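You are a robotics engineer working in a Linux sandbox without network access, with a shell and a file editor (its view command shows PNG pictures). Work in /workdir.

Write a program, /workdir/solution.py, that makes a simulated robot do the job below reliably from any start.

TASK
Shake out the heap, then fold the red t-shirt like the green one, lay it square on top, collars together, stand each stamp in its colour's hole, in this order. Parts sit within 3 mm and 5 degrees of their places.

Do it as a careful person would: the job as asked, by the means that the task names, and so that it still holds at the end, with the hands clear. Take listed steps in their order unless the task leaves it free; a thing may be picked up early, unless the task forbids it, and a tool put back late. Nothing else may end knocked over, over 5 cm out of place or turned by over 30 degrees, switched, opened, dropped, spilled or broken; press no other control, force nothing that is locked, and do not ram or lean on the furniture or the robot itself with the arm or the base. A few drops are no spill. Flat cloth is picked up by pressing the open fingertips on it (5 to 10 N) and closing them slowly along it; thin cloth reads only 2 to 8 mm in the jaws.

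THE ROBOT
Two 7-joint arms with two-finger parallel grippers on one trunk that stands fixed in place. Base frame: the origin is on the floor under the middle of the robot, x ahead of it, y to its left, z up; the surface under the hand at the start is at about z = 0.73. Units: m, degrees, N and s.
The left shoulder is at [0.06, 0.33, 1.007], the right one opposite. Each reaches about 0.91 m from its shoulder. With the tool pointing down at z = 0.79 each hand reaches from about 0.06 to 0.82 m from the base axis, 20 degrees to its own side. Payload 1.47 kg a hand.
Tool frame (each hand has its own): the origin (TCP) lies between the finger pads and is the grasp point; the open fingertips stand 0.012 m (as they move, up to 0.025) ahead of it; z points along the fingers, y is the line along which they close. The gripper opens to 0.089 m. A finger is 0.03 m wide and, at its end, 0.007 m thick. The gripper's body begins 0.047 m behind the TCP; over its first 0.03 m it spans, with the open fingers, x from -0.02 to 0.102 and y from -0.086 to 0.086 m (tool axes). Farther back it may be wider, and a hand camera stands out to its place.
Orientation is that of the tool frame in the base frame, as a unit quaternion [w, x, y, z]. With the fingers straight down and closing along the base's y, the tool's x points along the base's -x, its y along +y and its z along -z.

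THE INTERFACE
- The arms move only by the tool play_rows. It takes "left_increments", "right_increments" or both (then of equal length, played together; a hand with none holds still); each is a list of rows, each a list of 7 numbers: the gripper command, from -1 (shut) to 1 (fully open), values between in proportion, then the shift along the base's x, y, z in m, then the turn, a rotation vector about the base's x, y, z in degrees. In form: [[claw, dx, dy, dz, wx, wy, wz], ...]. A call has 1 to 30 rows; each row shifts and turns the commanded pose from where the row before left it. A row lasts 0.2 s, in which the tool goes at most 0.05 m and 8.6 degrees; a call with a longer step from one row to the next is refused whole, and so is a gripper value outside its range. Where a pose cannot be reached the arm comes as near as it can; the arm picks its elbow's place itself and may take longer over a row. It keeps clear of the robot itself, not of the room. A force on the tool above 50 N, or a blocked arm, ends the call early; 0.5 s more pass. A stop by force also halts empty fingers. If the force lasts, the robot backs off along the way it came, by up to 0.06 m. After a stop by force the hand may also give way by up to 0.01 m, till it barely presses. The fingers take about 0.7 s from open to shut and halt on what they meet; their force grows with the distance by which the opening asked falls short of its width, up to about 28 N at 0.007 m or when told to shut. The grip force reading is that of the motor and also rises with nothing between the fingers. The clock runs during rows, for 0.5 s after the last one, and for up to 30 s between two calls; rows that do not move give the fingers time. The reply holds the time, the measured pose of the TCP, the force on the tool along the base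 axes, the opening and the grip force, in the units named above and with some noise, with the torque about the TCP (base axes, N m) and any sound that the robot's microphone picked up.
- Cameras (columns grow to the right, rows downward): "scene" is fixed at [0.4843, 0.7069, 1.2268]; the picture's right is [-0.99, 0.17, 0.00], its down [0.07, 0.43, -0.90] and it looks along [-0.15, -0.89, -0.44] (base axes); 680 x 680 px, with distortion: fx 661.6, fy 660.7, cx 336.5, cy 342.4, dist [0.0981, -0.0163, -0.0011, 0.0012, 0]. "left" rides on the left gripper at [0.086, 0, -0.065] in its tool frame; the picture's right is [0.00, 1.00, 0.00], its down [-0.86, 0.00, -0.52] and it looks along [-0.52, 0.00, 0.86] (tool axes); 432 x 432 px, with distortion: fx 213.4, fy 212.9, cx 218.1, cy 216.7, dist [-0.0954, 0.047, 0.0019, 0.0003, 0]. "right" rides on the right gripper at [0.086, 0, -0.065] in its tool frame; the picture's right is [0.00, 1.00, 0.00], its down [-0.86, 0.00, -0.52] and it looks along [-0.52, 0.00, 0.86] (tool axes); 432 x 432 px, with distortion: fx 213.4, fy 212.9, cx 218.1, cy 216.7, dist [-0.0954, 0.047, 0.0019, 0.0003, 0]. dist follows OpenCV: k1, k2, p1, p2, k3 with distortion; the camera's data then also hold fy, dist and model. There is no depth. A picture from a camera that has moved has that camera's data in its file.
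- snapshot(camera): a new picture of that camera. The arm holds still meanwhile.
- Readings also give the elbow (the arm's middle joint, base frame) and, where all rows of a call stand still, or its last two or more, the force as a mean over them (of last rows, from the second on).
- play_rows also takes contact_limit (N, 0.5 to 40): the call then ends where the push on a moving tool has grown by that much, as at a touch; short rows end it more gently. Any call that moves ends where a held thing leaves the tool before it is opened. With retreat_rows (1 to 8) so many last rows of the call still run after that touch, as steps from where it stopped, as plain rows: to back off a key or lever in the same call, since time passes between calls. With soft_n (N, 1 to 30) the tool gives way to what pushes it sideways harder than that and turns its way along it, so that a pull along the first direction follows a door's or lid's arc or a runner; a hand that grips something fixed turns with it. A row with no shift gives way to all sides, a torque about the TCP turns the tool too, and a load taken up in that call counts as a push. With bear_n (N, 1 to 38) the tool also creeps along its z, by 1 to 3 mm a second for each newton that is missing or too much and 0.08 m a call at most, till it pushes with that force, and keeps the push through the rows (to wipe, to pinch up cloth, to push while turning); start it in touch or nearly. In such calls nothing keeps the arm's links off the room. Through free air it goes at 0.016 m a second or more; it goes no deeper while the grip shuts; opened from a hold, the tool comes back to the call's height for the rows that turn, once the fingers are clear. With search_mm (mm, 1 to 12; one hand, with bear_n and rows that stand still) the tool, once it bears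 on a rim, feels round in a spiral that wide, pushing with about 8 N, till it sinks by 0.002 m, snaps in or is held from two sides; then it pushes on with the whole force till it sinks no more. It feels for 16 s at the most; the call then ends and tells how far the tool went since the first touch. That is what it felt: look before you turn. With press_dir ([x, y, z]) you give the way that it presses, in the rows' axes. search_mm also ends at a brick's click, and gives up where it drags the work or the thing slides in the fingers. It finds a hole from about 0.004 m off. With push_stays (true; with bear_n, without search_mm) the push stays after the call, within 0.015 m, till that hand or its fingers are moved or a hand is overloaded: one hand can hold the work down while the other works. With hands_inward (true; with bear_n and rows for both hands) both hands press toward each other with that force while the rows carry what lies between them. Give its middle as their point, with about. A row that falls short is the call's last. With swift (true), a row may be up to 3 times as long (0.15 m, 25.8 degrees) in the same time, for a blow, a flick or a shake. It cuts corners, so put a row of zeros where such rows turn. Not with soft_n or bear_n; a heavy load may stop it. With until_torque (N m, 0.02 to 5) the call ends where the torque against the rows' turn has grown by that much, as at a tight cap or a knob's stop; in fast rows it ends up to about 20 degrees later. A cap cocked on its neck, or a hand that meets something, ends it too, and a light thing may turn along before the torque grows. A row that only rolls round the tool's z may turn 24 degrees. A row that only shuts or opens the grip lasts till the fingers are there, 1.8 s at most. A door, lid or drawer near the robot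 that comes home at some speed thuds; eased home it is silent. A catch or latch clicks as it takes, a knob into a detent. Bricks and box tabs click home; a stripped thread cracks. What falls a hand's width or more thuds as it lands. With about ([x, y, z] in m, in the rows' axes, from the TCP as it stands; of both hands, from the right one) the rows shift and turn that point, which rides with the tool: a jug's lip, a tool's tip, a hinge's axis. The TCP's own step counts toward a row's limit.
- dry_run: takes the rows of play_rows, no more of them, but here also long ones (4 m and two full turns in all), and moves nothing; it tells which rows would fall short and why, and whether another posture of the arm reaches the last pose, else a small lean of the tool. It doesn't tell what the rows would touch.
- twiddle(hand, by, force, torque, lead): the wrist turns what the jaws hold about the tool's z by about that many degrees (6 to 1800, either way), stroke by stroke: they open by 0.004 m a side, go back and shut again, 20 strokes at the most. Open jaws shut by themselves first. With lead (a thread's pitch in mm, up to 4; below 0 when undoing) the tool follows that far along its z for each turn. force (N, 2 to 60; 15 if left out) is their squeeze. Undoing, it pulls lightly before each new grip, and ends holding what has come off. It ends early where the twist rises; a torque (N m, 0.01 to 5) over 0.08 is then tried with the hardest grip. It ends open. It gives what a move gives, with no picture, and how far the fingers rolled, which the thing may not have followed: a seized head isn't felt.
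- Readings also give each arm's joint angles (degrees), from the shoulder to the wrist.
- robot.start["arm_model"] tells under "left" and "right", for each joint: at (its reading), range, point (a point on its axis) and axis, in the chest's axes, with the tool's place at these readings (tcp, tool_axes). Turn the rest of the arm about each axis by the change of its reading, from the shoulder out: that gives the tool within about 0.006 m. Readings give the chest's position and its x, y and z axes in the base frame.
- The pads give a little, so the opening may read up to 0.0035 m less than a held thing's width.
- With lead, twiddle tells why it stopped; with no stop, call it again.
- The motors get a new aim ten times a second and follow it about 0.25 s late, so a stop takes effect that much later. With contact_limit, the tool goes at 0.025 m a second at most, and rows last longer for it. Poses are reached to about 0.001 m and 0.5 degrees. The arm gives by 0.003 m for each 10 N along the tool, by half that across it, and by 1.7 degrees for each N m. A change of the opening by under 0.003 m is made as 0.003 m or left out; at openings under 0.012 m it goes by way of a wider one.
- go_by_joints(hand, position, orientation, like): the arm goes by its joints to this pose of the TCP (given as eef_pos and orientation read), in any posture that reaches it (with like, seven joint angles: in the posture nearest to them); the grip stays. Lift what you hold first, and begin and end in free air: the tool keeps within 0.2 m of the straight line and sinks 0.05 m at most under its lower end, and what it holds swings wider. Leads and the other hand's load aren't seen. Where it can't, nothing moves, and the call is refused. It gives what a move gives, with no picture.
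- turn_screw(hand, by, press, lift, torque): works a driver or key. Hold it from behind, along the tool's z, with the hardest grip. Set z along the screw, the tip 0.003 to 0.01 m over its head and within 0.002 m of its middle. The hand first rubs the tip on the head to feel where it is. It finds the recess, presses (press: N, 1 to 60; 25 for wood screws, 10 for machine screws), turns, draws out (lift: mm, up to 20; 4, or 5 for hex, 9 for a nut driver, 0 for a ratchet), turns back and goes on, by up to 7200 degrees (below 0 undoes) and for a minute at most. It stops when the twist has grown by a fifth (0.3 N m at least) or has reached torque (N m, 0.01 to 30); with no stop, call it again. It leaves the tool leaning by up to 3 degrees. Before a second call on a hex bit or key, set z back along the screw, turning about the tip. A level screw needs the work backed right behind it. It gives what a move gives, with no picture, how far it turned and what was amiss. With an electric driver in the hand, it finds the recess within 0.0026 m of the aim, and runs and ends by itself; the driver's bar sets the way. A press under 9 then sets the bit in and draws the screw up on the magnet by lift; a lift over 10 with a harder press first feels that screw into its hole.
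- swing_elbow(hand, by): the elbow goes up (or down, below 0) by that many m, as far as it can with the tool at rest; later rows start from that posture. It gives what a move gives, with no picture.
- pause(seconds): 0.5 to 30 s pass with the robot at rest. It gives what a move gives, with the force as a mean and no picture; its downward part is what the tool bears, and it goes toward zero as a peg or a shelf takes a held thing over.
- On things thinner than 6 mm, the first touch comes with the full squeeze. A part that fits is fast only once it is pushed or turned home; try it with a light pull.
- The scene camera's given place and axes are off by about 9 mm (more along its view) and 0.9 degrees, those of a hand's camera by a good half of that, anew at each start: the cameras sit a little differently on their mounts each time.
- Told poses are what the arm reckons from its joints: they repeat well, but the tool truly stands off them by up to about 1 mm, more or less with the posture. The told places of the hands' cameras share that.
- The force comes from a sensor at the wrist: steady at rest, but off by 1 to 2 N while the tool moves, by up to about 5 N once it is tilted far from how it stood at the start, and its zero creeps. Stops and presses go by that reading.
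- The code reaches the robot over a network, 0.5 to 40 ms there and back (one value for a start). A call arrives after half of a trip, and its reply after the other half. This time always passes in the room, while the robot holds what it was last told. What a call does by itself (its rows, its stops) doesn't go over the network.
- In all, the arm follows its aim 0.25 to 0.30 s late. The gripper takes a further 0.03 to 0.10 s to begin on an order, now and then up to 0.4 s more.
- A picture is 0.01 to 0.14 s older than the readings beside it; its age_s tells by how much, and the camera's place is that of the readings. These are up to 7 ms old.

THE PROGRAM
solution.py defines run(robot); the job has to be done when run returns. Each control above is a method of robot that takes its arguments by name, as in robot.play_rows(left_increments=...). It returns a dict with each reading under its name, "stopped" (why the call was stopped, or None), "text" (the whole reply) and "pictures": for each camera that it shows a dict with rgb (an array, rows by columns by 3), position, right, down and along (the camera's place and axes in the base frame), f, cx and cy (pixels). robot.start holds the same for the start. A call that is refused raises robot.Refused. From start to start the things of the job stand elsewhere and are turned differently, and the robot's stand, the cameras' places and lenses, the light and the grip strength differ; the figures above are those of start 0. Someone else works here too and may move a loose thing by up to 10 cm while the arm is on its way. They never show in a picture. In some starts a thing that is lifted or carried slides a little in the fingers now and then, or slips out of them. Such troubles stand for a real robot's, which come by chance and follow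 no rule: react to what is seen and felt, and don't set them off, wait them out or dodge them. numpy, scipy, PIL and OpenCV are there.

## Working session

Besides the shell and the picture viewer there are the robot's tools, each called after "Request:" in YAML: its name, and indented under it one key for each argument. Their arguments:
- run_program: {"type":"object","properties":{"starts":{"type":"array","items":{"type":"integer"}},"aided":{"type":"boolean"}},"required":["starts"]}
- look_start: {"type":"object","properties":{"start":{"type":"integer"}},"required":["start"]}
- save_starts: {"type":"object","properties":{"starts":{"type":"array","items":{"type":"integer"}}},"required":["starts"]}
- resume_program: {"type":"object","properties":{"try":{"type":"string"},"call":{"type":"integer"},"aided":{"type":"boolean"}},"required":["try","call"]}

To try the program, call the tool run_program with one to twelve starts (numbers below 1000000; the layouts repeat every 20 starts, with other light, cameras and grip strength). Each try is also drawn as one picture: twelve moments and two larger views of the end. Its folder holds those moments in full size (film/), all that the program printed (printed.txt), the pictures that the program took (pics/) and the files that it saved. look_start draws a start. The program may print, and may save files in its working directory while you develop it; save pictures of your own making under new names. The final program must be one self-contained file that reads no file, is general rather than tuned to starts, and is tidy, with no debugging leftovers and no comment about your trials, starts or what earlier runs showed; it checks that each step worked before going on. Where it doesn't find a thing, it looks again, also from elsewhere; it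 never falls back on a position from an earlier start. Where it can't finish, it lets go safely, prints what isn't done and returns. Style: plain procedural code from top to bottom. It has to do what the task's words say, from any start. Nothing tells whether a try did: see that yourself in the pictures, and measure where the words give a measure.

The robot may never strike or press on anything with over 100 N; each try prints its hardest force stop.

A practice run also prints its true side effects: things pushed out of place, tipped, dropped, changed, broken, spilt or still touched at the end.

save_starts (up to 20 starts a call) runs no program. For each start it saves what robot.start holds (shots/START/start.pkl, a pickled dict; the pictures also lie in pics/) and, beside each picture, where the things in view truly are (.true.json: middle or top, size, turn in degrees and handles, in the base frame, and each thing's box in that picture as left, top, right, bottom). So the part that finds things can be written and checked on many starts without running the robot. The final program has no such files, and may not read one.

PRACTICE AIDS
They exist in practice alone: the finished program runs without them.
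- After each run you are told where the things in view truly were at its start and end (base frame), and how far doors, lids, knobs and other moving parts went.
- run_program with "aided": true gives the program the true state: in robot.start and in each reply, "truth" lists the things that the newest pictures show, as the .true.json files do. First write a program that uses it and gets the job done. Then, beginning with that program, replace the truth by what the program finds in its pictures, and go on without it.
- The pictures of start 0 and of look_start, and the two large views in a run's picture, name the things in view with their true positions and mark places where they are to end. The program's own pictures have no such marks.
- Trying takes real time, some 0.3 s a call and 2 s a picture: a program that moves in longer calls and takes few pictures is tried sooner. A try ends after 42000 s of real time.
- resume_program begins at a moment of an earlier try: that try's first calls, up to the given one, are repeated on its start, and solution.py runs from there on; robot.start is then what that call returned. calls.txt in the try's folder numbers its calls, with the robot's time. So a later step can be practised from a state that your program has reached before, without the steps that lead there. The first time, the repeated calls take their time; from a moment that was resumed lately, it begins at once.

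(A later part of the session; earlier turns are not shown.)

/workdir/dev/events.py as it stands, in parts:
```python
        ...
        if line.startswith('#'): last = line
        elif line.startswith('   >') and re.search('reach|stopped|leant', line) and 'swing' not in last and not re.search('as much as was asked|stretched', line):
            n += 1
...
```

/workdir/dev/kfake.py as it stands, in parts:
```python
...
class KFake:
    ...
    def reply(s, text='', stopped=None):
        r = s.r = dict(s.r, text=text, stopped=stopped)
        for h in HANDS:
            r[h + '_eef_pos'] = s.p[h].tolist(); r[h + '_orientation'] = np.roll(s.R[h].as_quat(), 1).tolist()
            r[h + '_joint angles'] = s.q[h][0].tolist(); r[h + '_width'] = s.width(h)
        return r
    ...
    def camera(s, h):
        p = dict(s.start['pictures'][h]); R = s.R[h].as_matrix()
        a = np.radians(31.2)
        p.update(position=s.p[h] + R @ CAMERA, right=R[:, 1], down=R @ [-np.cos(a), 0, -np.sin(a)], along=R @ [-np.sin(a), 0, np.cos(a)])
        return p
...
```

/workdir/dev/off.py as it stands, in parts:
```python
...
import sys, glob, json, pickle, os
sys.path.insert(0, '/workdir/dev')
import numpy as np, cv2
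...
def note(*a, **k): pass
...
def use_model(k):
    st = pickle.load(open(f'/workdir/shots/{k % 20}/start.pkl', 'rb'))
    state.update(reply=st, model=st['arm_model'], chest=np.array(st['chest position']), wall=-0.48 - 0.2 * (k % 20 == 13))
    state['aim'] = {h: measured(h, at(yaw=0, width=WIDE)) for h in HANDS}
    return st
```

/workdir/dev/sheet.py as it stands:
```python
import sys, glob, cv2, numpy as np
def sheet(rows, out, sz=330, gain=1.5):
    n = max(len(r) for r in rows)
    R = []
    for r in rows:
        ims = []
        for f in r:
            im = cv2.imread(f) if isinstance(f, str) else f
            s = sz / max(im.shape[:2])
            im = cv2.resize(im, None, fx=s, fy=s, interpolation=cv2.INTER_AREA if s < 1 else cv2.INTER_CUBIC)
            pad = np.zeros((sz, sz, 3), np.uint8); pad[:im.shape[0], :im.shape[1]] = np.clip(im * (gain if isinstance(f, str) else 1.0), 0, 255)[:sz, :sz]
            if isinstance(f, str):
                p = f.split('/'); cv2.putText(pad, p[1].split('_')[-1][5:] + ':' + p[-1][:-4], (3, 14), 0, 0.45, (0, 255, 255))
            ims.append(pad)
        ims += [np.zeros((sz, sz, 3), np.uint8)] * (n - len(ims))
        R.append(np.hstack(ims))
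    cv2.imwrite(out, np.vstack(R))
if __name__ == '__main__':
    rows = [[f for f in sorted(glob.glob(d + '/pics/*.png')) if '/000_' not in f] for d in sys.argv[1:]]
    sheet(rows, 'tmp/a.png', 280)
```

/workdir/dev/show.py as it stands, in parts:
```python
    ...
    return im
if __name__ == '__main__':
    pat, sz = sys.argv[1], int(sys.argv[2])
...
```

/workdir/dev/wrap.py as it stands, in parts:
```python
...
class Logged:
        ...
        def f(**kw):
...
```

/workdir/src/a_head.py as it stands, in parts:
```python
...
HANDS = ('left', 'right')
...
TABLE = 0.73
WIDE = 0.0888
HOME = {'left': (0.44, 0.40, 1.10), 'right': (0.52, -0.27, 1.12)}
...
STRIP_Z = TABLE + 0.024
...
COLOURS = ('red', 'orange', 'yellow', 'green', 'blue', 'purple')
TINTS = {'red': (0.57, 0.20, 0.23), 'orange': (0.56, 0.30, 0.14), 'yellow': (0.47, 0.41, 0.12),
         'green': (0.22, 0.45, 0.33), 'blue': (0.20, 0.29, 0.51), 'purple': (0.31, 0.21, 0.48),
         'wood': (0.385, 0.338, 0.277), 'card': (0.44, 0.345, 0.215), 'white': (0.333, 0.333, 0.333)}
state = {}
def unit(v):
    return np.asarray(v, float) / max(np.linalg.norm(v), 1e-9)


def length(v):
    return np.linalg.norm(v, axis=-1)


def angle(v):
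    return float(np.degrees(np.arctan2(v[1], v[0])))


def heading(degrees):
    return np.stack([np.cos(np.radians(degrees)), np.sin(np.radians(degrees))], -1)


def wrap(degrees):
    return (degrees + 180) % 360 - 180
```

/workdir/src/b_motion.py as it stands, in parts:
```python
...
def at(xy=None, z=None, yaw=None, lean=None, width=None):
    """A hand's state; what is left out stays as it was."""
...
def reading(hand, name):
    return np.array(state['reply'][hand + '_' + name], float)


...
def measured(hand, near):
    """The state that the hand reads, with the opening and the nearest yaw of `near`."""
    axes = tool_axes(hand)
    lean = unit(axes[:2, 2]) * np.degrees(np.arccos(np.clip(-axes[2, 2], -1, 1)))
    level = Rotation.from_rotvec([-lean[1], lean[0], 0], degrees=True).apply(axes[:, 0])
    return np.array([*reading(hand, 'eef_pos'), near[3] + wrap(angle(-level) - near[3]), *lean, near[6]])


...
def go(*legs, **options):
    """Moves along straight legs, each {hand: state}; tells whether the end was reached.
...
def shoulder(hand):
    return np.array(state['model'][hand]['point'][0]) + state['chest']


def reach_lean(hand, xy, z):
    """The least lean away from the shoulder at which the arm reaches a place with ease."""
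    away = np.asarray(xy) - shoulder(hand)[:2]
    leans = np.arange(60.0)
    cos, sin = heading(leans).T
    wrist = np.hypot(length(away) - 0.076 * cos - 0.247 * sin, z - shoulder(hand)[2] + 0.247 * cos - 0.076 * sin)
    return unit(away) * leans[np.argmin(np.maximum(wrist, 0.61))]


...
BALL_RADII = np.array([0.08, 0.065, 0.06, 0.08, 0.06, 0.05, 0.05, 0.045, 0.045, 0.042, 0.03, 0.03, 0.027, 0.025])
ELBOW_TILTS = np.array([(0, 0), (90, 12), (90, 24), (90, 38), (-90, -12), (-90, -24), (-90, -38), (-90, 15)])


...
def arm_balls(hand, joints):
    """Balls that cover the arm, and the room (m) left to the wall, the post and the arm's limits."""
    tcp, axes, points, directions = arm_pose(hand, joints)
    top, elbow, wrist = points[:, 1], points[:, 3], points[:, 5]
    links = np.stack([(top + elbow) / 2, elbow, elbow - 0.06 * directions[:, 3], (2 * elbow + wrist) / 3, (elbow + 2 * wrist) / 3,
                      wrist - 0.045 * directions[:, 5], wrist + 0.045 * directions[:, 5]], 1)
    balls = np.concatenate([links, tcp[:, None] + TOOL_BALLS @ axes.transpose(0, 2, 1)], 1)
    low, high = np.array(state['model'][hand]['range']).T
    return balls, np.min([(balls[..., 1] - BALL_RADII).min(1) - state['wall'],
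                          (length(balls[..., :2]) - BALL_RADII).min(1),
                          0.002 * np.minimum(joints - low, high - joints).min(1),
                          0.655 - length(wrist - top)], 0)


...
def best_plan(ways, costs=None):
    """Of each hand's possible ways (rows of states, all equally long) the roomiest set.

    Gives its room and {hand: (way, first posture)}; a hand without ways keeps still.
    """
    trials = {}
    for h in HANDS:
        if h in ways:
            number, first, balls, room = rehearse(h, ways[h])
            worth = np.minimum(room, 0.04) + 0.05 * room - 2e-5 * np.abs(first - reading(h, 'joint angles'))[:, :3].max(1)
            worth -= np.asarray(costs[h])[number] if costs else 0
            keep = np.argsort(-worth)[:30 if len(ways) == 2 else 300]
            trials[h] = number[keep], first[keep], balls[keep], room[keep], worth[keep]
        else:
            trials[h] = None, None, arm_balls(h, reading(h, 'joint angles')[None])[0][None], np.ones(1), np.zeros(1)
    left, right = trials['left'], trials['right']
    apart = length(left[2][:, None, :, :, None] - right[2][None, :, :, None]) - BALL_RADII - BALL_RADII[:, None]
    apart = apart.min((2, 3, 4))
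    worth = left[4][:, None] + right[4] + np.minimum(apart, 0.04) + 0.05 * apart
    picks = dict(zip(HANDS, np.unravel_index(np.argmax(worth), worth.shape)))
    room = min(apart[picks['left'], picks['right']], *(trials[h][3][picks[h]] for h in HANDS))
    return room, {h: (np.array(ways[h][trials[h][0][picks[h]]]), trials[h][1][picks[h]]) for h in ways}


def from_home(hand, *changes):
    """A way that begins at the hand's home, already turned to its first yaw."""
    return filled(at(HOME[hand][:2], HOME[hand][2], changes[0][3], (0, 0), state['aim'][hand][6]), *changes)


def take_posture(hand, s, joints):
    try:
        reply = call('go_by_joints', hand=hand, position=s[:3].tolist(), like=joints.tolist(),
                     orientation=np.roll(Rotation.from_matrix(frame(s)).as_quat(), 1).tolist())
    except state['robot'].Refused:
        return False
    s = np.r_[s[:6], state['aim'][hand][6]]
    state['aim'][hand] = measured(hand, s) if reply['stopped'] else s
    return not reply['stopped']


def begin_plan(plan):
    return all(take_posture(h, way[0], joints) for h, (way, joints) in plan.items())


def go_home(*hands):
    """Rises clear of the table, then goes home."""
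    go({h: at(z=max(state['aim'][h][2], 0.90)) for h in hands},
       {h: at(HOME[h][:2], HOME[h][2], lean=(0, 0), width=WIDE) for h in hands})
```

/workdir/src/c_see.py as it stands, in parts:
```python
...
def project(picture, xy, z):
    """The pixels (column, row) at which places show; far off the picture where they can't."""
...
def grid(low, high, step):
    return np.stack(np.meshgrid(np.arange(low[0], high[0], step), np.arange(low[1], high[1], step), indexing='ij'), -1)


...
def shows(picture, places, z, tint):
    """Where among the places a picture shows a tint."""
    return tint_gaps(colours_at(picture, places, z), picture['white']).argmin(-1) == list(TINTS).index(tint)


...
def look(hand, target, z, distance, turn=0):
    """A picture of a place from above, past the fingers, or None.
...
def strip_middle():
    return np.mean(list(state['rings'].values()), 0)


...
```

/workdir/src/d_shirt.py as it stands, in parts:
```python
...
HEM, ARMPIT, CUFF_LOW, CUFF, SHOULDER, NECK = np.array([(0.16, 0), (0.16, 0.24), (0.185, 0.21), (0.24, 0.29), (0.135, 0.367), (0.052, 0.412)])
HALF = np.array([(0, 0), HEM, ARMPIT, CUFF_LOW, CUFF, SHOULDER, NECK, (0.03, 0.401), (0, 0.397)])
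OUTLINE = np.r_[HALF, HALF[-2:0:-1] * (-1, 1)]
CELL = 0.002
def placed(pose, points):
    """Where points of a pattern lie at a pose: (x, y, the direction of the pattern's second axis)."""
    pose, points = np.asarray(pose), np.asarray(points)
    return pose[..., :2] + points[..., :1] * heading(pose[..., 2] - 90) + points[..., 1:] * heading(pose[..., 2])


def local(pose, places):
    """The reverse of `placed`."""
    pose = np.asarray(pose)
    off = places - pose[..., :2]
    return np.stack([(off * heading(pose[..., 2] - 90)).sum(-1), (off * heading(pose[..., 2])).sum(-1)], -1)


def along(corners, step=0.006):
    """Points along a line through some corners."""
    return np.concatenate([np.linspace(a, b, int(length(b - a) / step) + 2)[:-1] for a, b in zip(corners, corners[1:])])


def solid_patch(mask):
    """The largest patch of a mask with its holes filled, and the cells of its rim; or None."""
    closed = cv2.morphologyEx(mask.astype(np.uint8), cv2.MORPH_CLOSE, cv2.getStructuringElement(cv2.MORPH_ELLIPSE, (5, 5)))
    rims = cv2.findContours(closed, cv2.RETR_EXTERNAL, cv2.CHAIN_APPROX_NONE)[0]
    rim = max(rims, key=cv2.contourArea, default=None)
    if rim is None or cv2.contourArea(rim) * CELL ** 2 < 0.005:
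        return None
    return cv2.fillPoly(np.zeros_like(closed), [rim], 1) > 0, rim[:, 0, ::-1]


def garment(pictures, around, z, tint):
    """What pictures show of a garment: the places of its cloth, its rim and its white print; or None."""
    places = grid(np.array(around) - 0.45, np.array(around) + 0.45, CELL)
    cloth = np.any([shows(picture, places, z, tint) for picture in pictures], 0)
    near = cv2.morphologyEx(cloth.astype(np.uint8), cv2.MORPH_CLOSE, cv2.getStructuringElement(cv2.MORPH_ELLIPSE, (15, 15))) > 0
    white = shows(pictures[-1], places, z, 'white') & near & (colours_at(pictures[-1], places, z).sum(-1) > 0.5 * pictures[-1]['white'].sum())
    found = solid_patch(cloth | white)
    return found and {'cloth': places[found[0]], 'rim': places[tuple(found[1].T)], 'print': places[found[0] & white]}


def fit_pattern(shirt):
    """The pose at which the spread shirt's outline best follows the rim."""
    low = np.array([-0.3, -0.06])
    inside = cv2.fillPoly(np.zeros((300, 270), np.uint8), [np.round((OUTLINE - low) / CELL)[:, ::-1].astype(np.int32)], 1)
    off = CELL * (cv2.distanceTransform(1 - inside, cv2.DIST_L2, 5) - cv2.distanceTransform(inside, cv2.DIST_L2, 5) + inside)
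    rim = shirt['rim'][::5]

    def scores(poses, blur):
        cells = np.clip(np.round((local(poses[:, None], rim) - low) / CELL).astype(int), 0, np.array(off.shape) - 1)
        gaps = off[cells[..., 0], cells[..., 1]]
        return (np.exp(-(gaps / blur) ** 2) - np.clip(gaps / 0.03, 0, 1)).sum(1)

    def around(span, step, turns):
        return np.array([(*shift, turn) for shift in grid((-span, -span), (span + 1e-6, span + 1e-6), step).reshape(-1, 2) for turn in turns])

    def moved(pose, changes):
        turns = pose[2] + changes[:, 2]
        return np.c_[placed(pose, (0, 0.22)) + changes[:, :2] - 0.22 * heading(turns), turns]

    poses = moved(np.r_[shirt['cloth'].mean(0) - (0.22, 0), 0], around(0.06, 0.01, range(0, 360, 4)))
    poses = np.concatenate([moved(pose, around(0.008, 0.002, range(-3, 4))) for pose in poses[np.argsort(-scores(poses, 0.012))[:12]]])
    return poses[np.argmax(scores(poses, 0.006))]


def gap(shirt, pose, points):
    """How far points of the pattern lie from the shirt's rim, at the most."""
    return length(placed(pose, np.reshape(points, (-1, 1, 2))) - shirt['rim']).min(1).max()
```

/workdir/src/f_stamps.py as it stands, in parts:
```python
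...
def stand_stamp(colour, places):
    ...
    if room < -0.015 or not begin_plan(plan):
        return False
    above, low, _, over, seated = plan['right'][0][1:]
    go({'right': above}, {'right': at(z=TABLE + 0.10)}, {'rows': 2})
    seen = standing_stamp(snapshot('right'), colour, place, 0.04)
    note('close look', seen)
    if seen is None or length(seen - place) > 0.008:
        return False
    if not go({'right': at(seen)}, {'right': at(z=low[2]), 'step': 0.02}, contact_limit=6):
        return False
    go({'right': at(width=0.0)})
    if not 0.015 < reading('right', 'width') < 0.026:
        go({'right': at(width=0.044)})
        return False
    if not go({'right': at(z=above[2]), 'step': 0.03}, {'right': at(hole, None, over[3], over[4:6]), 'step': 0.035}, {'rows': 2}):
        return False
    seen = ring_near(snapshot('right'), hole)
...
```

View /workdir/tmp/a.png

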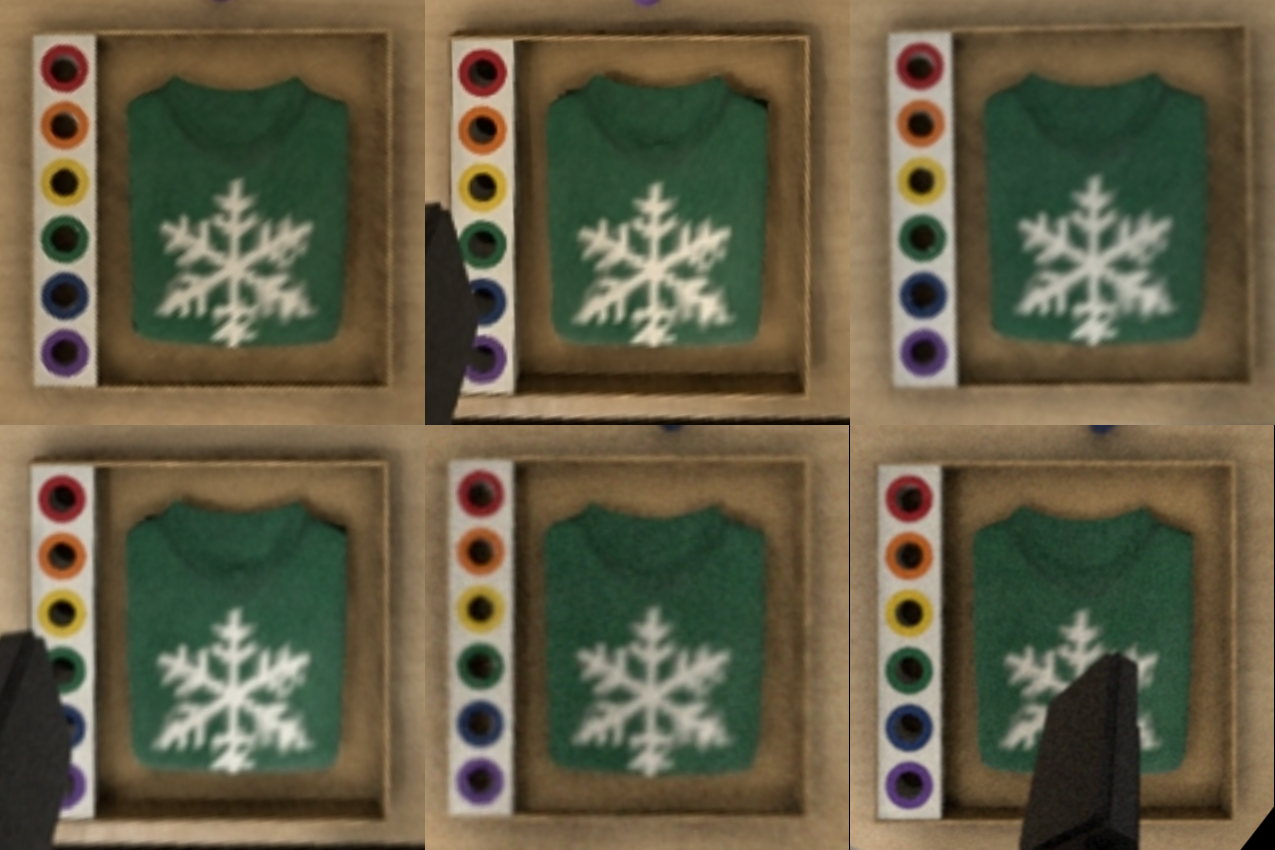

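```bash
cd /workdir; python3 - <<'EOF'
import re
p='src/b_motion.py'; s=open(p).read()
s=s.replace('''    """The least lean away from the shoulder at which the arm reaches a place with ease."""
    away = np.asarray(xy) - shoulder(hand)[:2]
    leans = np.arange(60.0)
    cos, sin = heading(leans).T
    wrist = np.hypot(length(away) - 0.076 * cos - 0.247 * sin, z - shoulder(hand)[2] + 0.247 * cos - 0.076 * sin)
    return unit(away) * leans[np.argmin(np.maximum(wrist, 0.61))]
''','''    """The least lean, away from the shoulder or toward it, at which the arm reaches a place with ease."""
    away = np.asarray(xy) - shoulder(hand)[:2]
    leans = np.arange(-30.0, 65.0)
    cos, sin = heading(leans).T
    out = length(away) - 0.076 * cos - 0.247 * sin
    wrist = np.hypot(out, z - shoulder(hand)[2] + 0.247 * cos - 0.076 * sin)
    return unit(away) * leans[np.argmin(np.maximum(wrist - 0.61, 0) + np.maximum(0.16 - out, 0) + 1e-5 * np.abs(leans))]
''')
s=s.replace('''    """Balls that cover the arm, and the room (m) left to the wall, the post and the arm's limits."""''','''    """Balls that cover the arm, and the room (m) left to the wall, the robot's own parts and the arm's limits."""''')
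s=s.replace('''    return balls, np.min([(balls[..., 1] - BALL_RADII).min(1) - state['wall'],
                          (length(balls[..., :2]) - BALL_RADII).min(1),
''','''    return balls, np.min([(balls[..., 1] - BALL_RADII).min(1) - state['wall'],
                          elbow[:, 1] - state['wall'] - ELBOW_TO_WALL,
                          (length(balls[..., :2]) - BALL_RADII).min(1),
                          (length(balls[:, 9:, :2] - shoulder(hand)[:2]) - BALL_RADII[9:]).min(1) - 0.06,
''')
s=s.replace('''ELBOW_TILTS = np.array([(0, 0), (90, 12), (90, 24), (90, 38), (-90, -12), (-90, -24), (-90, -38), (-90, 15)])
''','''ELBOW_TO_WALL = 0.19
ELBOW_TILTS = np.array([(0, 0), (90, 20), (90, 33), (90, 48), (-90, -20), (-90, -33), (-90, -48), (-90, 15)])
''')
s=s.replace("keep = np.argsort(-worth)[:30 if len(ways) == 2 else 300]","""ranks = np.argsort(np.argsort(-worth.reshape(-1, len(ELBOW_TILTS)), 1), 1).ravel()
            keep = np.argsort(0.01 * ranks - worth)[:40 if len(ways) == 2 else 300]""")
s=s.replace('''    room = min(apart[picks['left'], picks['right']], *(trials[h][3][picks[h]] for h in HANDS))
''','''    room = min(apart[picks['left'], picks['right']], *(trials[h][3][picks[h]] for h in HANDS))
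    state['worth'] = worth.max()
''')
open(p,'w').write(s)

p='src/d_shirt.py'; s=open(p).read()
a=s.index('def solid_patch'); b=s.index('def fit_pattern')
s=s[:a]+'''def garment(pictures, around, z, tint):
    """The largest patch of a tint in some pictures: the places of its cloth, its rim and its print; or None."""
    places = grid(np.array(around) - 0.45, np.array(around) + 0.45, CELL)
    dyed = np.any([shows(picture, places, z, tint) for picture in pictures], 0).astype(np.uint8)
    closed = cv2.morphologyEx(dyed, cv2.MORPH_CLOSE, cv2.getStructuringElement(cv2.MORPH_ELLIPSE, (5, 5)))
    rim = max(cv2.findContours(closed, cv2.RETR_EXTERNAL, cv2.CHAIN_APPROX_NONE)[0], key=cv2.contourArea, default=None)
    if rim is None or cv2.contourArea(rim) * CELL ** 2 < 0.005:
        return None
    cloth = cv2.fillPoly(np.zeros_like(closed), [rim], 1)
    inner = cv2.morphologyEx(cloth, cv2.MORPH_CLOSE, cv2.getStructuringElement(cv2.MORPH_ELLIPSE, (17, 17)))
    inner = cv2.erode(inner, np.ones((13, 13)))
    return {'cloth': places[cloth > 0], 'rim': places[rim[:, 0, 1], rim[:, 0, 0]], 'print': places[inner > dyed]}


def work_middle():
    """The middle of the free part of the table."""
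    return np.array([0.50, strip_middle()[1] + 0.31])


def see_shirt():
    """The red shirt as it lies on the table, seen from right above it; or None."""
    for shift in ((0, 0), (0, 0.25), (0, -0.25), (0.2, 0), (-0.2, 0)):
        target = state.get('shirt place', work_middle()) + shift
        for _ in range(3):
            picture = look('left', target, TABLE, 0.58)
            shirt = picture and garment([picture], target, TABLE + 0.004, 'red')
            if not shirt:
                break
            middle = (shirt['rim'].min(0) + shirt['rim'].max(0)) / 2
            if length(middle - target) < 0.05:
                return shirt
            target = state['shirt place'] = middle
        if shirt:
            return shirt
    return None


def box_of(seen, toward):
    """The pose of a garment's bounding box, with its second axis nearest to a direction, and its size."""
    turn = cv2.minAreaRect(seen['rim'].astype(np.float32))[2]
    turn += 90 * round(wrap(toward - turn) / 90)
    rim = local((0, 0, turn), seen['rim'])
    return np.r_[placed((0, 0, turn), (rim.min(0) + rim.max(0)) / 2), turn], np.ptp(rim, axis=0)


def see_pile(tint):
    """The pose (toward its collar) and the size of the folded shirt that lies uppermost in the tray; or None."""
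    for shift in ((0, -0.14), (0.06, -0.10), (-0.06, -0.10)):
        target = strip_middle() + shift
        picture = look('right', target, STRIP_Z, 0.40)
        seen = picture and garment([picture], target, STRIP_Z + (0.012 if tint == 'red' else -0.004), tint)
        if seen and len(seen['print']) > 200:
            return box_of(seen, angle(seen['rim'].mean(0) - seen['print'].mean(0)))
    return None


'''+s[b:]
open(p,'w').write(s)
EOF
cat > src/e_cloth.py <<'EOF'


# ---------------------------------------------------------------- handling cloth
#
# A hold is (place, closing direction, route). A route's rows are (x, y, height, turn): where the
# fingertips go after the pinch, how high over the table, and how far the hand has turned by then.

PINCH = 0.040
P = dict(opening=0.036, fold_hold=0.5, fold_line=0.085, arc=0.8, sweep=0.025, drop=0.010, top_in=0.012, top_across=0.068, top_closing=0)


def fingertips_at(xy, height, yaw, lean, width):
    cos, sin = heading(length(lean))
    return at(xy - 0.024 * sin * unit(lean), TABLE + height + 0.024 * cos + 0.012 * sin, yaw, lean, width)


def cloth_way(hand, hold, yaw, tilt, bed):
    """The states of one hand: at home, over the cloth, on it, shut on it, and along its route."""
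    place, _, route = hold
    ahead = heading(yaw)
    lean = ahead * np.clip(1.3 * reach_lean(hand, place, TABLE + 0.08) @ ahead - tilt, -35, 35)
    states = [fingertips_at(place, height, yaw, lean, width)
              for height, width in ((0.09, P['opening']), (0.025, P['opening']), (bed, P['opening']), (bed + 0.002, 0), (bed + 0.012, 0))]
    for *xy, height, turn in route:
        lean = reach_lean(hand, xy, TABLE + height + 0.024)
        states.append(fingertips_at(np.array(xy), height, yaw + turn, lean - tilt * heading(yaw + turn), 0))
    return from_home(hand, *states)


def cloth_plan(options, bed=0.001, slack=45):
    """Of several options, each {hand: hold}, the plan that suits the arms best; or None."""
    plans = []
    for holds in options:
        ways, costs = {h: [] for h in holds}, {h: [] for h in holds}
        for h, hold in holds.items():
            for off in np.linspace(-slack, slack, 5):
                for yaw in (hold[1] + off - 90, hold[1] + off + 90):
                    for tilt in (0, 15) if len(holds) == 2 else (0,):
                        ways[h].append(cloth_way(h, hold, yaw, tilt, bed))
                        costs[h].append(3e-4 * abs(off) + 4e-4 * length(ways[h][-1][2, 4:6]))
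        room, plan = best_plan(ways, costs)
        note('option', room, state['worth'], {h: (w[3], j.round()) for h, (w, j) in plan.items()})
        if room > -0.01:
            plans.append((state['worth'], plan, holds))
    return max(plans, key=lambda entry: entry[0], default=(0, None, None))[1:]


def legs(plan, part, shifts=None):
    """The legs of `go` for a slice of a plan's states."""
    ways = {h: way[part] + (shifts[h] if shifts else 0) for h, (way, _) in plan.items()}
    return [dict(zip(ways, states)) for states in zip(*ways.values())]


def holding(hand):
    return state['aim'][hand][6] < 0.001 < reading(hand, 'width')


def pinch(shirt, plan, holds):
    """Pinches the cloth as planned, if it still lies as it was seen; tells whether all hands hold it."""
    if not plan or not begin_plan(plan) or not go(*legs(plan, slice(1, 2)), {'rows': 2}):
        return False
    for hand, (place, _, _) in holds.items():
        places = place + grid((-0.03, -0.03), (0.031, 0.031), 0.005)
        expected = length(places[..., None, :] - shirt['cloth']).min(-1) < CELL
        differ = np.mean(shows(snapshot(hand), places, TABLE + 0.004, 'red') != expected)
        note('differ', hand, differ)
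        if differ > 0.3:
            return False
    near, low, shut, raised = legs(plan, slice(2, 6))
    return go(near, dict(low, rows=2), {}, dict(shut, rows=2), {'rows': 2}, raised) and all(holding(h) for h in plan)


def let_go(onward):
    """Opens the hands, strokes the pinched edge over in each one's direction and leaves."""
    sweeps = {h: at(state['aim'][h][:2] + P['sweep'] * unit(way)) for h, way in onward.items()}
    go({h: at(width=0.028) for h in onward}, {'rows': 2}, sweeps)
    go_home(*onward)


def give_up_hold():
    """After a failed move: lays down on the free part of the table whatever is still held."""
    held = [h for h in HANDS if holding(h)][:1]
    others = [h for h in HANDS if h not in held]
    go({h: at(width=0.04) for h in others}, {'rows': 2})
    go_home(*others)
    for hand in held:
        if state['aim'][hand][2] > TABLE + 0.2 or state['aim'][hand][1] < strip_middle()[1] + 0.04:
            for xy, z in ((state['aim'][hand][:2], 1.25), (work_middle() - (0.08, 0.05), 1.25), (work_middle() - (0.08, 0), TABLE + 0.08)):
                go({hand: at(xy, z, None, reach_lean(hand, xy, z))})
            state['shirt place'] = work_middle()
        go({hand: at(width=0.04)}, {'rows': 2})
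        go_home(hand)


def shake(hands, direction):
    middles = {h: state['aim'][h][:2] for h in hands}
    strokes = [dict({h: at(middles[h] + side * np.array(direction)) for h in hands}, step=0.14) for side in (0.05, -0.05, 0.05, -0.05, 0)]
    return go(*strokes, swift=True)


def handle(shirt, options, hang=0, stretch=0.0, shaken=None, **planning):
    """Pinches the shirt and takes it along the best of the options' routes; tells whether that went well.

    With `hang`, so many rows of the route come after the shirt is stretched and shaken.
    """
    plan, holds = cloth_plan(options, **planning)
    done = pinch(shirt, plan, holds) and go(*legs(plan, slice(6, -hang or None)))
    if done and stretch:
        go(dict({h: at(state['aim'][h][:2] + (0, side * stretch)) for h, side in zip(HANDS, (1, -1))}, step=0.005), contact_limit=2.5)
        note('stretched', length(state['aim']['left'][:2] - state['aim']['right'][:2]))
    if done and hang:
        shifts = {h: np.r_[0, state['aim'][h][1] - way[-hang - 1, 1], np.zeros(5)] for h, (way, _) in plan.items()}
        done = all(holding(h) for h in plan) and (shaken is None or shake(plan, shaken)) and go(*legs(plan, slice(-hang, None), shifts))
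    if not done or not all(holding(h) for h in plan):
        give_up_hold()
        return False
    let_go({h: route[-1][:2] - route[-2][:2] for h, (_, _, route) in holds.items()})
    return True


# ---------------------------------------------------------------- spreading the shirt

def inward(shirt, tip):
    """The direction in which the cloth lies from a place on its rim."""
    return unit(shirt['cloth'][length(shirt['cloth'] - tip) < 0.035].mean(0) - tip)


def edge_hold(shirt, tip, route, depth=0.013):
    """A hold on the rim, whose route is given for the rim's place."""
    way_in = inward(shirt, tip)
    route = np.array(route, float)
    route[:, :2] += depth * heading(angle(way_in) + route[:, 3])
    return tip + depth * way_in, angle(way_in), route


def farthest(shirt, place):
    return shirt['rim'][np.argmax(length(shirt['rim'] - place))]


def nearest(shirt, place):
    return shirt['rim'][np.argmin(length(shirt['rim'] - place))]


def rope_end():
    return work_middle() + (-0.06, 0.36)


def shake_into_rope(shirt, tip):
    """Shakes the shirt by one place on its rim and lays it down as a long rope."""
    start, end = work_middle() + (-0.08, -0.17), rope_end()
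    state['shirt place'] = end - (0, 0.23)
    routes = [[(*(2 * tip + start) / 3, 0.2, turn / 3), (*start, 0.52, turn), (*(end - (0, 0.05)), 0.05, turn), (*end, 0.02, turn)] for turn in (0, -60, 60)]
    return handle(shirt, [{'left': edge_hold(shirt, tip, route)} for route in routes], hang=2, shaken=(0, 1), bed=0.003)


def hang_and_lay(shirt, tips, drop, stretch, runs, flip=None):
    """Lifts the shirt by two places, stretches and shakes it, and draws it out on the table.

    `runs` are the possible spans of x to draw along; `flip` asks to turn the shirt over, or not to.
    """
    options = []
    for left, right in (tips, tips[::-1]):
        middle, half, line = (left + right) / 2, length(left - right) / 2, angle(left - right)
        turn = wrap(90 - line)
        for first, last in runs:
            trailing = (shirt['cloth'].mean(0) - middle) @ heading(line - 90)
            if abs(turn) > 130 or flip not in (None, trailing * (last - first) > 0):
                continue
            start = np.array([first, work_middle()[1]])
            stations = [(middle + (start - middle) * share, 0.06 + (drop - 0.06) * share, turn * share) for share in np.linspace(0, 1, 5)]
            stations += [((last - 0.07 * np.sign(last - first), start[1]), 0.05, turn), ((last, start[1]), P['drop'], turn)]
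            routes = [[(*(centre + side * half * heading(line + by)), height, by) for centre, height, by in stations] for side in (1, -1)]
            options.append({h: edge_hold(shirt, tip, route) for h, tip, route in zip(HANDS, (left, right), routes)})
    done = handle(shirt, options, hang=2, stretch=stretch, shaken=(1, 0), bed=0.002)
    state['shirt place'] = work_middle()
    return done


def side_tips(shirt, pose, side):
    """The hem's corner, the shoulder's end and the sleeve's tip on one side, as they lie."""
    rim = local(pose, shirt['rim']) * (side, 1)
    hem = np.argmax(rim @ (1, -1) - 0.5 * length(rim - HEM))
    cuff = np.argmax(rim @ (1, 0.3) - 0.2 * length(rim - CUFF))
    return shirt['rim'][hem], nearest(shirt, placed(pose, SHOULDER * (side, 1))), shirt['rim'][cuff]


def draw_aside(shirt, pose, side):
    """Draws the shirt over the table by one cuff and its hem, which frees the other sleeve."""
    hem, _, cuff = side_tips(shirt, pose, side)
    turn = 90 * np.sign(np.sin(np.radians(pose[2])))
    outward = side * np.sign(turn)
    now = placed(pose, (0, 0.2))
    middle = np.array([now[0] + outward * np.clip(outward * (0.51 - now[0]) + 0.02, 0.05, 0.2), work_middle()[1] - 0.01])
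    goal = np.r_[middle - 0.2 * heading(turn), turn]
    holds = []
    for tip, point in ((hem, HEM), (cuff, CUFF)):
        end, by = placed(goal, point * (side, 1)), wrap(turn - pose[2])
        holds.append(edge_hold(shirt, tip, [(*(end - (0.4 * (end[0] - tip[0]), 0)), 0.025, by), (*end, P['drop'], by)]))
    state['shirt place'] = middle
    return handle(shirt, [dict(zip(HANDS, holds[::-1] if turn > 0 else holds))], slack=60)


def apex_and_end(shirt):
    """For a shirt that was laid by two far corners: the corner that trailed, and the nearer of the two."""
    rim = shirt['rim']
    ends = [rim[np.argmax(rim @ (0.5, side))] for side in (1, -1)]
    apex = rim[np.argmin(rim @ heading(angle(ends[0] - ends[1]) - 90))]
    return apex, min(ends, key=lambda end: abs(length(end - apex) - 0.3))


def spread_shirt():
    """Shakes the shirt out till it lies flat, face down and crosswise; gives it and its pose, or None."""
    history = ['']
    for attempt in range(18):
        shirt = see_shirt()
        if shirt is None:
            return None
        pose = fit_pattern(shirt)
        area = len(shirt['cloth']) * CELL ** 2
        face_up = len(shirt['print']) > 300
        misfit = {side: gap(shirt, pose, along(HALF) * (side, 1)) for side in (1, -1)}
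        grips = {side: gap(shirt, pose, np.array([HEM, SHOULDER]) * (side, 1)) for side in (1, -1)}
        reach = {side: (local(pose, shirt['rim']) * side)[:, 0].max() for side in (1, -1)}
        room = {side: side * np.sign(np.sin(np.radians(pose[2]))) * (0.51 - placed(pose, (0, 0.2))[0]) for side in (1, -1)}
        crosswise = abs(np.sin(np.radians(pose[2]))) > 0.87
        sides = [side for side in (1, -1) if reach[side] > 0.205 and gap(shirt, pose, HEM * (side, 1)) < 0.035 and room[side] > -0.035]
        note('SHIRT', attempt, history[-1], 'area', area, 'print', len(shirt['print']), pose, 'misfit', np.array(list(misfit.values())), 'grips', np.array(list(grips.values())), 'reach', np.array(list(reach.values())))
        if area > 0.12 and not face_up and crosswise and abs(room[1]) < 0.07 and max(misfit.values()) < 0.02 + 0.001 * attempt:
            return shirt, pose
        if area > 0.1 and not face_up and crosswise and sides and history[-2:] != ['draw'] * 2 and (history[-1] != 'draw' or len(sides) == 2):
            step, done = 'draw', draw_aside(shirt, pose, max(sides, key=lambda side: room[side] + misfit[side]))
        elif area > 0.095 and min(grips.values()) < 0.04 and history[-3:] != ['side'] * 3:
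            side = min(grips, key=lambda side: 2 * grips[side] + 0.3 * misfit[side])
            step, done = 'side', hang_and_lay(shirt, side_tips(shirt, pose, side)[:2], 0.40, 0.012, [(0.25, 0.77), (0.76, 0.25)], face_up)
        elif history[-1] == 'diagonal' and area > 0.045:
            step, done = 'corner', hang_and_lay(shirt, apex_and_end(shirt), 0.46, 0.04, [(0.23, 0.76)])
        elif history[-2:] == ['rope'] * 2:
            tip = farthest(shirt, rope_end())
            step, done = 'diagonal', hang_and_lay(shirt, (tip, farthest(shirt, tip)), 0.33, 0.04, [(0.27, 0.62)])
        else:
            step, done = 'rope', shake_into_rope(shirt, farthest(shirt, rope_end() if history[-1] == 'rope' else shirt['cloth'].mean(0)))
        note('STEP', step, done)
        history.append(step if done else step + ' failed')
    return None


# ---------------------------------------------------------------- folding

def fold_side(shirt, pose, side):
    """Folds one side, with its sleeve, over onto the back."""
    holds = []
    top = SHOULDER + P['fold_hold'] * (CUFF - SHOULDER)
    for point, way_in in ((HEM + (0, 0.017), (-1, 0)), (top, (-0.59, -0.81) if P['fold_hold'] < 0.9 else (-1, -0.1))):
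        way_in = unit(placed(pose, np.multiply(way_in, (side, 1))) - pose[:2])
        place = nearest(shirt, placed(pose, point * (side, 1))) + 0.011 * way_in
        across, up = local(pose, place) * (side, 1)
        radius = across - P['fold_line']
        route = [(*placed(pose, (side * (P['fold_line'] + (radius - 0.012) * cos), up)), P['drop'] + 0.006 + P['arc'] * (radius - 0.02) * sin, 0)
                 for cos, sin in heading(np.array([40, 75, 110, 145, 180]))]
        holds.append((place, angle(way_in), np.array(route)))
    holds.sort(key=lambda hold: -hold[0][1])
    return handle(shirt, [dict(zip(HANDS, holds))], slack=30)


def lay_on_pile(shirt, pose, pile):
    """Lifts the narrow shirt by its shoulders, lays its lower half on the pile and folds the rest over it."""
    turn = wrap(pile[2] + 180 - pose[2])
    rim = local(pose, shirt['rim'])
    upper = rim[(rim[:, 1] > 0.26) & (rim[:, 1] < 0.37), 0]
    centre = (upper.min() + upper.max()) / 2
    holds = {}
    for hand, side in zip(HANDS, (-1, 1)):
        across = side * P['top_across']
        up = rim[np.abs(rim[:, 0] - centre - across) < 0.008, 1].max() - P['top_in']
        place = placed(pose, (centre + across, up))
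        middle, over = placed(pose, (centre, up)), placed(pile, (0, 0.10))
        free = np.array([over[0], max(middle[1], strip_middle()[1] + 0.12)])
        route = [(*(middle + (free - middle) * share + across * heading(pose[2] - 90 + turn * by)), height, turn * by)
                 for share, by, height in ((0.1, 0, 0.15), (0.4, 0.3, 0.32), (0.7, 0.65, 0.42), (1, 1, 0.45))]
        route += [(*placed(pile, (-across, ahead)), height, turn)
                  for ahead, height in ((0.10, 0.44), (0.10, 0.42), (0.10, 0.42), (0.03, 0.36), (-0.09, 0.225), (-0.03, 0.19), (0.04, 0.12), (0.075, 0.055))]
        holds[hand] = place, pose[2] + P['top_closing'], np.array(route)
    return handle(shirt, [holds], bed=0.004, slack=16)


def fold_shirt():
    """Spreads the shirt, folds it and lays it on the green one; tells whether it lies there neatly."""
    spread = spread_shirt()
    if spread is None:
        return False
    shirt, pose = spread
    for side in (1, -1):
        done = fold_side(shirt, pose, side)
        shirt = see_shirt()
        note('FOLDED', side, done, box_of(shirt, pose[2]))
    pile = see_pile('green')
    note('PILE', pile)
    done = lay_on_pile(shirt, pose, pile[0])
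    note('LAID', done, see_pile('red'))
    return done
EOF
cat > dev/cfake.py <<'EOF'
"""Kinematic robot + a crude one-layer cloth + flat-shaded pictures: for code paths only."""
import sys; sys.path.insert(0, '/workdir/dev')
import off
from kfake import *
from scipy.spatial import Delaunay
WHITE = np.array([200., 195, 185])
def paint(t, v=0.55): return tuple(float(x) for x in np.array(TINTS[t]) * 3 * WHITE * v)
class CFake(KFake):
    def __init__(s, k, seed=0, flat=None):
        super().__init__(k)
        s.dy = -0.2 * (k == 13); rng = np.random.default_rng(seed)
        rim = along(np.r_[OUTLINE, OUTLINE[:1]], 0.02); poly = OUTLINE.astype(np.float32)
        G = grid((-0.24, 0.0), (0.25, 0.42), 0.02).reshape(-1, 2)
        G = G[[cv2.pointPolygonTest(poly, tuple(map(float, p)), True) > 0.011 for p in G]]
        s.uv = np.r_[rim, G]; T = Delaunay(s.uv + rng.normal(0, 1e-5, s.uv.shape)).simplices
        s.T = T[[cv2.pointPolygonTest(poly, tuple(map(float, p)), True) > 0.0005 for p in s.uv[T].mean(1)]]
        E = np.unique(np.sort(np.r_[s.T[:, :2], s.T[:, 1:], s.T[:, ::2]], 1), axis=0)
        n = len(s.uv); s.E = E; s.L = length(s.uv[E[:, 0]] - s.uv[E[:, 1]])
        D = np.zeros((len(E), n)); D[np.arange(len(E)), E[:, 0]] = 1; D[np.arange(len(E)), E[:, 1]] = -1
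        import scipy.sparse as sp
        s.k = 150.; s.Dt = sp.csr_matrix(D.T); s.A = np.eye(n) + s.k * D.T @ D
        s.pins = {}; s.factor()
        if flat is not None:
            s.x = np.c_[placed(flat, s.uv), np.full(n, TABLE)]
        else:
            p = s.uv - (0, 0.2)
            for _ in range(3):
                d = heading(rng.uniform(0, 360)); c = np.median(p @ d); p = p - 2 * np.maximum(p @ d - c - 0.02, 0)[:, None] * d
            s.x = np.c_[p - p.mean(0) + (0.42, 0.155 + s.dy), np.full(n, TABLE)]
        s.v = np.zeros((n, 3)); s.awake = 0; s.cost = 0; s.film = []; s.prev = {}
    def factor(s):
        s.idx = np.concatenate([p[0] for p in s.pins.values()] + [np.zeros(0, int)]).astype(int)
        A = s.A.copy(); A[s.idx, s.idx] += 3000; s.inv = np.linalg.inv(A).astype(np.float32)
    def width(s, h): return s.w[h] if s.w[h] > 0.005 else 0.004 * (h in s.pins)
    def row(s, kw):
        for h in HANDS:
            if s.w[h] < 0.005 and s.prev.get(h, (0, 0, 1))[2] >= 0.005:
                q = s.R[h].inv().apply(s.x - s.p[h])
                idx = np.where((np.abs(q[:, 0]) < 0.017) & (np.abs(q[:, 1]) < 0.019) & (q[:, 2] < 0.04) & (q[:, 2] > 0))[0]
                if len(idx): s.pins[h] = idx, q[idx] * (1, 0.9, 1); s.factor()
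            if s.w[h] > 0.005 and h in s.pins: del s.pins[h]; s.factor()
        now = {h: s.R[h].apply(q) + s.p[h] for h, (i, q) in s.pins.items()}
        s.awake = 6 if s.pins else s.awake - 1
        if s.awake > 0:
            s.cost += 0.2; goal = np.concatenate(list(now.values()) + [np.zeros((0, 3))]); was = s.x[s.idx].copy(); N = 12; dt = 0.2 / N
            for i in range(N):
                y = s.x + dt * s.v * 0.95 + (0, 0, -9.8 * dt * dt); x = y.copy(); tgt = was + (goal - was) * (i + 1) / N; f = np.zeros_like(x)
                for it in range(8):
                    d = x[s.E[:, 0]] - x[s.E[:, 1]]; l = length(d) + 1e-9
                    b = y + f + s.k * (s.Dt @ (d * (s.L / l)[:, None])); b[s.idx] += 3000 * tgt
                    x = s.x + s.inv @ (b - s.A @ s.x - np.bincount(s.idx, minlength=len(x))[:, None] * 3000 * s.x).astype(np.float32)
                    f[:, 2] = np.maximum(f[:, 2] + (TABLE - x[:, 2]) * 1.0, 0)
                    t = f[:, :2] - (x - s.x)[:, :2]; f[:, :2] = t * np.minimum(1, 0.6 * f[:, 2] / (length(t) + 1e-12))[:, None]
                x[:, 2] = np.maximum(x[:, 2], TABLE)
                s.v = (x - s.x) / dt; s.x = x
        else: s.v *= 0
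        s.prev = {h: (0, 0, s.w[h]) for h in HANDS}
        if kw.get('contact_limit') and len(s.pins) == 2:
            m = [s.uv[s.pins[h][0]].mean(0) for h in HANDS]
            if length(now['left'].mean(0) - now['right'].mean(0)) > length(m[0] - m[1]): return 'touch'
    def snapshot(s, camera):
        p = s.camera(camera); p['place'] = p['position']; p['axes'] = np.array([p['right'], p['down'], p['along']])
        im = np.zeros((432, 432, 3), np.uint8); im[:] = paint('wood')
        def fill(xy, z, col):
            px = project(p, xy, z)
            if px.min() > -2000: cv2.fillPoly(im, [np.round(px * 16).astype(np.int32)], col, cv2.LINE_AA, 4)
        box = lambda c, a, b: along(np.array(c) + np.array([(-a, -b), (a, -b), (a, b), (-a, b), (-a, -b)]), 0.02)
        disc = lambda c, r: np.array(c) + r * heading(np.arange(0, 360, 10))
        fill(box((0.367, -0.128 + s.dy), 0.145, 0.025), STRIP_Z, paint('white', 1))
        for i, c in enumerate(COLOURS): fill(disc((0.482 - 0.0462 * i, -0.128 + s.dy), 0.02), STRIP_Z, paint(c))
        fill(box((0.367, -0.268 + s.dy), 0.108, 0.088), STRIP_Z - 0.004, paint('green')); fill(disc((0.325, -0.268 + s.dy), 0.04), STRIP_Z, paint('white', 1))
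        X = s.x[s.T]; U = s.uv[s.T]
        cr = lambda a: (a[:, 1, 0] - a[:, 0, 0]) * (a[:, 2, 1] - a[:, 0, 1]) - (a[:, 1, 1] - a[:, 0, 1]) * (a[:, 2, 0] - a[:, 0, 0])
        front = cr(X) * cr(U) < 0; flake = front & (length(U.mean(1) - (0, 0.26)) < 0.045)
        for i in np.argsort(flake): fill(X[i, :, :2], X[i, :, 2] + 0.004, paint('white', 1) if flake[i] else paint('red', 0.5 if front[i] else 0.35))
        for side in (1, -1):
            c = np.array([(a, side * (s.w[camera] / 2 + b), c) for a in (-0.015, 0.015) for b in (0, 0.012) for c in (-0.03, 0.018)])
            c = s.R[camera].apply(c) + s.p[camera]; px = project(p, c[:, :2], c[:, 2]); px = px[px.min(1) > -2000]
            if len(px) > 2: cv2.fillConvexPoly(im, cv2.convexHull(px.astype(np.int32)), (25, 25, 25))
        p['rgb'] = im
        if s.p[camera][2] > 1.0: s.film.append(im[..., ::-1].copy())
        return dict(pictures={camera: p})
def start(k, seed=0, flat=None):
    r = CFake(k, seed, flat); st = r.start
    state.clear()
    state.update(robot=r, reply=r.reply(), model=st['arm_model'], chest=np.array(st['chest position']), mount={h: np.zeros(6) for h in HANDS},
                 white={h: WHITE for h in HANDS}, wall=-0.484 + r.dy, began=time.time(),
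                 rings={c: np.array((0.482 - 0.0462 * i, -0.128 + r.dy)) for i, c in enumerate(COLOURS)})
    state['aim'] = {h: measured(h, at(yaw=0, width=WIDE)) for h in HANDS}
    for h in HANDS:
        room, plan = best_plan({h: [from_home(h, at(HOME[h][:2], HOME[h][2], 180, (0, 0), WIDE))]}); begin_plan(plan)
    return r
def verbose(*a):
    print(*[round(v, 4) if isinstance(v, float) else v for v in a], flush=True)
if __name__ == '__main__':
    k, seed = int(sys.argv[1]), int(sys.argv[2])
    show = ('SHIRT', 'STEP', 'FOLDED', 'PILE', 'LAID', 'stretched', 'option')
    off.note = lambda *a: verbose(*(a[:3] if a[0] == 'option' else a)) if a[0] in show else None
    flat = [float(v) for v in sys.argv[3:]] or None
    r = start(k, seed, flat); t = time.time()
    try: fold_shirt()
    finally:
        print('cloth s', round(r.cost), 'robot s', round(r.r['t']), 'real', round(time.time() - t), 'worst', np.min(r.worst, 0)[:3], np.max(r.worst, 0)[3])
        sheet([r.film[i:i + 7] for i in range(0, len(r.film), 7)], '/workdir/tmp/f%d.png' % seed, 260)
EOF
OMP_NUM_THREADS=1 timeout 550 python3 dev/cfake.py 0 1
```

```text
SHIRT 0  area 0.0274 print 0 [ 0.282  -0.0116 36.    ] misfit [0.2125 0.1401] grips [0.2125 0.078 ] reach [0.0804 0.1705]
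option 0.0496 0.0896
option 0.0508 0.0892
option 0.049 0.0867
STEP rope True
SHIRT 1 rope area 0.0219 print 719 [  0.2514   0.5864 301.    ] misfit [0.2398 0.1347] grips [0.2398 0.1154] reach [0.0256 0.1621]
option 0.0448 0.0893
option 0.0444 0.0902
option 0.0448 0.0891
STEP rope True
SHIRT 2 rope area 0.0313 print 0 [  0.6246   0.1834 122.    ] misfit [0.2464 0.1363] grips [0.2464 0.0858] reach [0.046  0.1639]
option 0.0406 0.1337
stretched 0.4349
STEP diagonal True
SHIRT 3 diagonal area 0.0764 print 24 [0.373  0.1419 7.    ] misfit [0.1525 0.1394] grips [0.1197 0.0829] reach [0.2216 0.2332]
option -0.0802 -0.0328
option -0.0008 0.07
stretched 0.2921
STEP corner True
SHIRT 4 corner area 0.1046 print 1632 [  0.655   -0.0165 111.    ] misfit [0.0651 0.083 ] grips [0.0377 0.0479] reach [0.2271 0.2265]
option 0.0163 0.075
stretched 0.326
STEP side True
SHIRT 5 side area 0.0883 print 0 [ 0.2937  0.0003 85.    ] misfit [0.086  0.1361] grips [0.0423 0.0763] reach [0.2331 0.1044]
option 0.0484 0.0908
option 0.0499 0.0894
option 0.0519 0.0884
STEP rope True
SHIRT 6 rope area 0.0692 print 726 [  0.62     0.1877 147.    ] misfit [0.2385 0.1454] grips [0.2385 0.1266] reach [0.2019 0.2404]
option 0.0341 0.0827
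option 0.0236 0.0699
option 0.0236 0.0724
STEP rope True
SHIRT 7 rope area 0.0332 print 14 [  0.5123   0.1885 135.    ] misfit [0.1398 0.2339] grips [0.13   0.2027] reach [0.2314 0.0557]
option 0.009 0.0991
stretched 0.4215
STEP diagonal True
SHIRT 8 diagonal area 0.0456 print 887 [  0.8689   0.1191 171.    ] misfit [0.231  0.2046] grips [0.231  0.1986] reach [0.2164 0.1655]
option 0.0051 0.0923
stretched 0.3178
STEP corner True
SHIRT 9 corner area 0.1153 print 1609 [  0.6956   0.3803 249.    ] misfit [0.0639 0.0501] grips [0.0465 0.0267] reach [0.2034 0.1902]
option 0.0112 0.0836
stretched 0.3564
STEP side True
SHIRT 10 side area 0.0971 print 0 [  0.3268   0.3777 273.    ] misfit [0.1379 0.0656] grips [0.0464 0.0359] reach [0.1158 0.1819]
option 0.0111 0.0992
stretched 0.3465
STEP side True
SHIRT 11 side area 0.1224 print 0 [  0.6167   0.3597 276.    ] misfit [0.0552 0.0763] grips [0.0552 0.0139] reach [0.237  0.1645]
option 0.0456 0.1195
stretched 0.3636
STEP side True
SHIRT 12 side area 0.1277 print 13 [  0.6144   0.3529 274.    ] misfit [0.0138 0.0969] grips [0.0011 0.0031] reach [0.2373 0.1645]
option 0.0336 0.1079
STEP draw True
SHIRT 13 draw area 0.1269 print 25 [  0.4893   0.3754 270.    ] misfit [0.0107 0.0973] grips [0.0016 0.0081] reach [0.2353 0.1647]
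option 0.0143 0.0773
stretched 0.3621
STEP side True
SHIRT 14 side area 0.1347 print 23 [  0.4089   0.3554 267.    ] misfit [0.0579 0.0104] grips [0.0014 0.001 ] reach [0.184  0.2386]
option 0.0385 0.1294
STEP draw True
SHIRT 15 draw area 0.1348 print 20 [  0.5291   0.3756 270.    ] misfit [0.0572 0.0108] grips [0.001  0.0014] reach [0.1831 0.2389]
option 0.0411 0.1314
stretched 0.3552
STEP side True
SHIRT 16 side area 0.1316 print 0 [  0.6139   0.352  273.    ] misfit [0.026  0.0758] grips [0.0018 0.0011] reach [0.2365 0.1647]
option 0.0005 0.0713
STEP draw True
SHIRT 17 draw area 0.1317 print 0 [  0.4868   0.3767 271.    ] misfit [0.0265 0.0779] grips [0.0011 0.0019] reach [0.2379 0.1636]
option 0.0169 0.0862
stretched 0.3625
STEP side True
cloth s 140 robot s 614 real 38 worst [ 0.0062 -0.0674  0.0633] 0.1887205163118808
```

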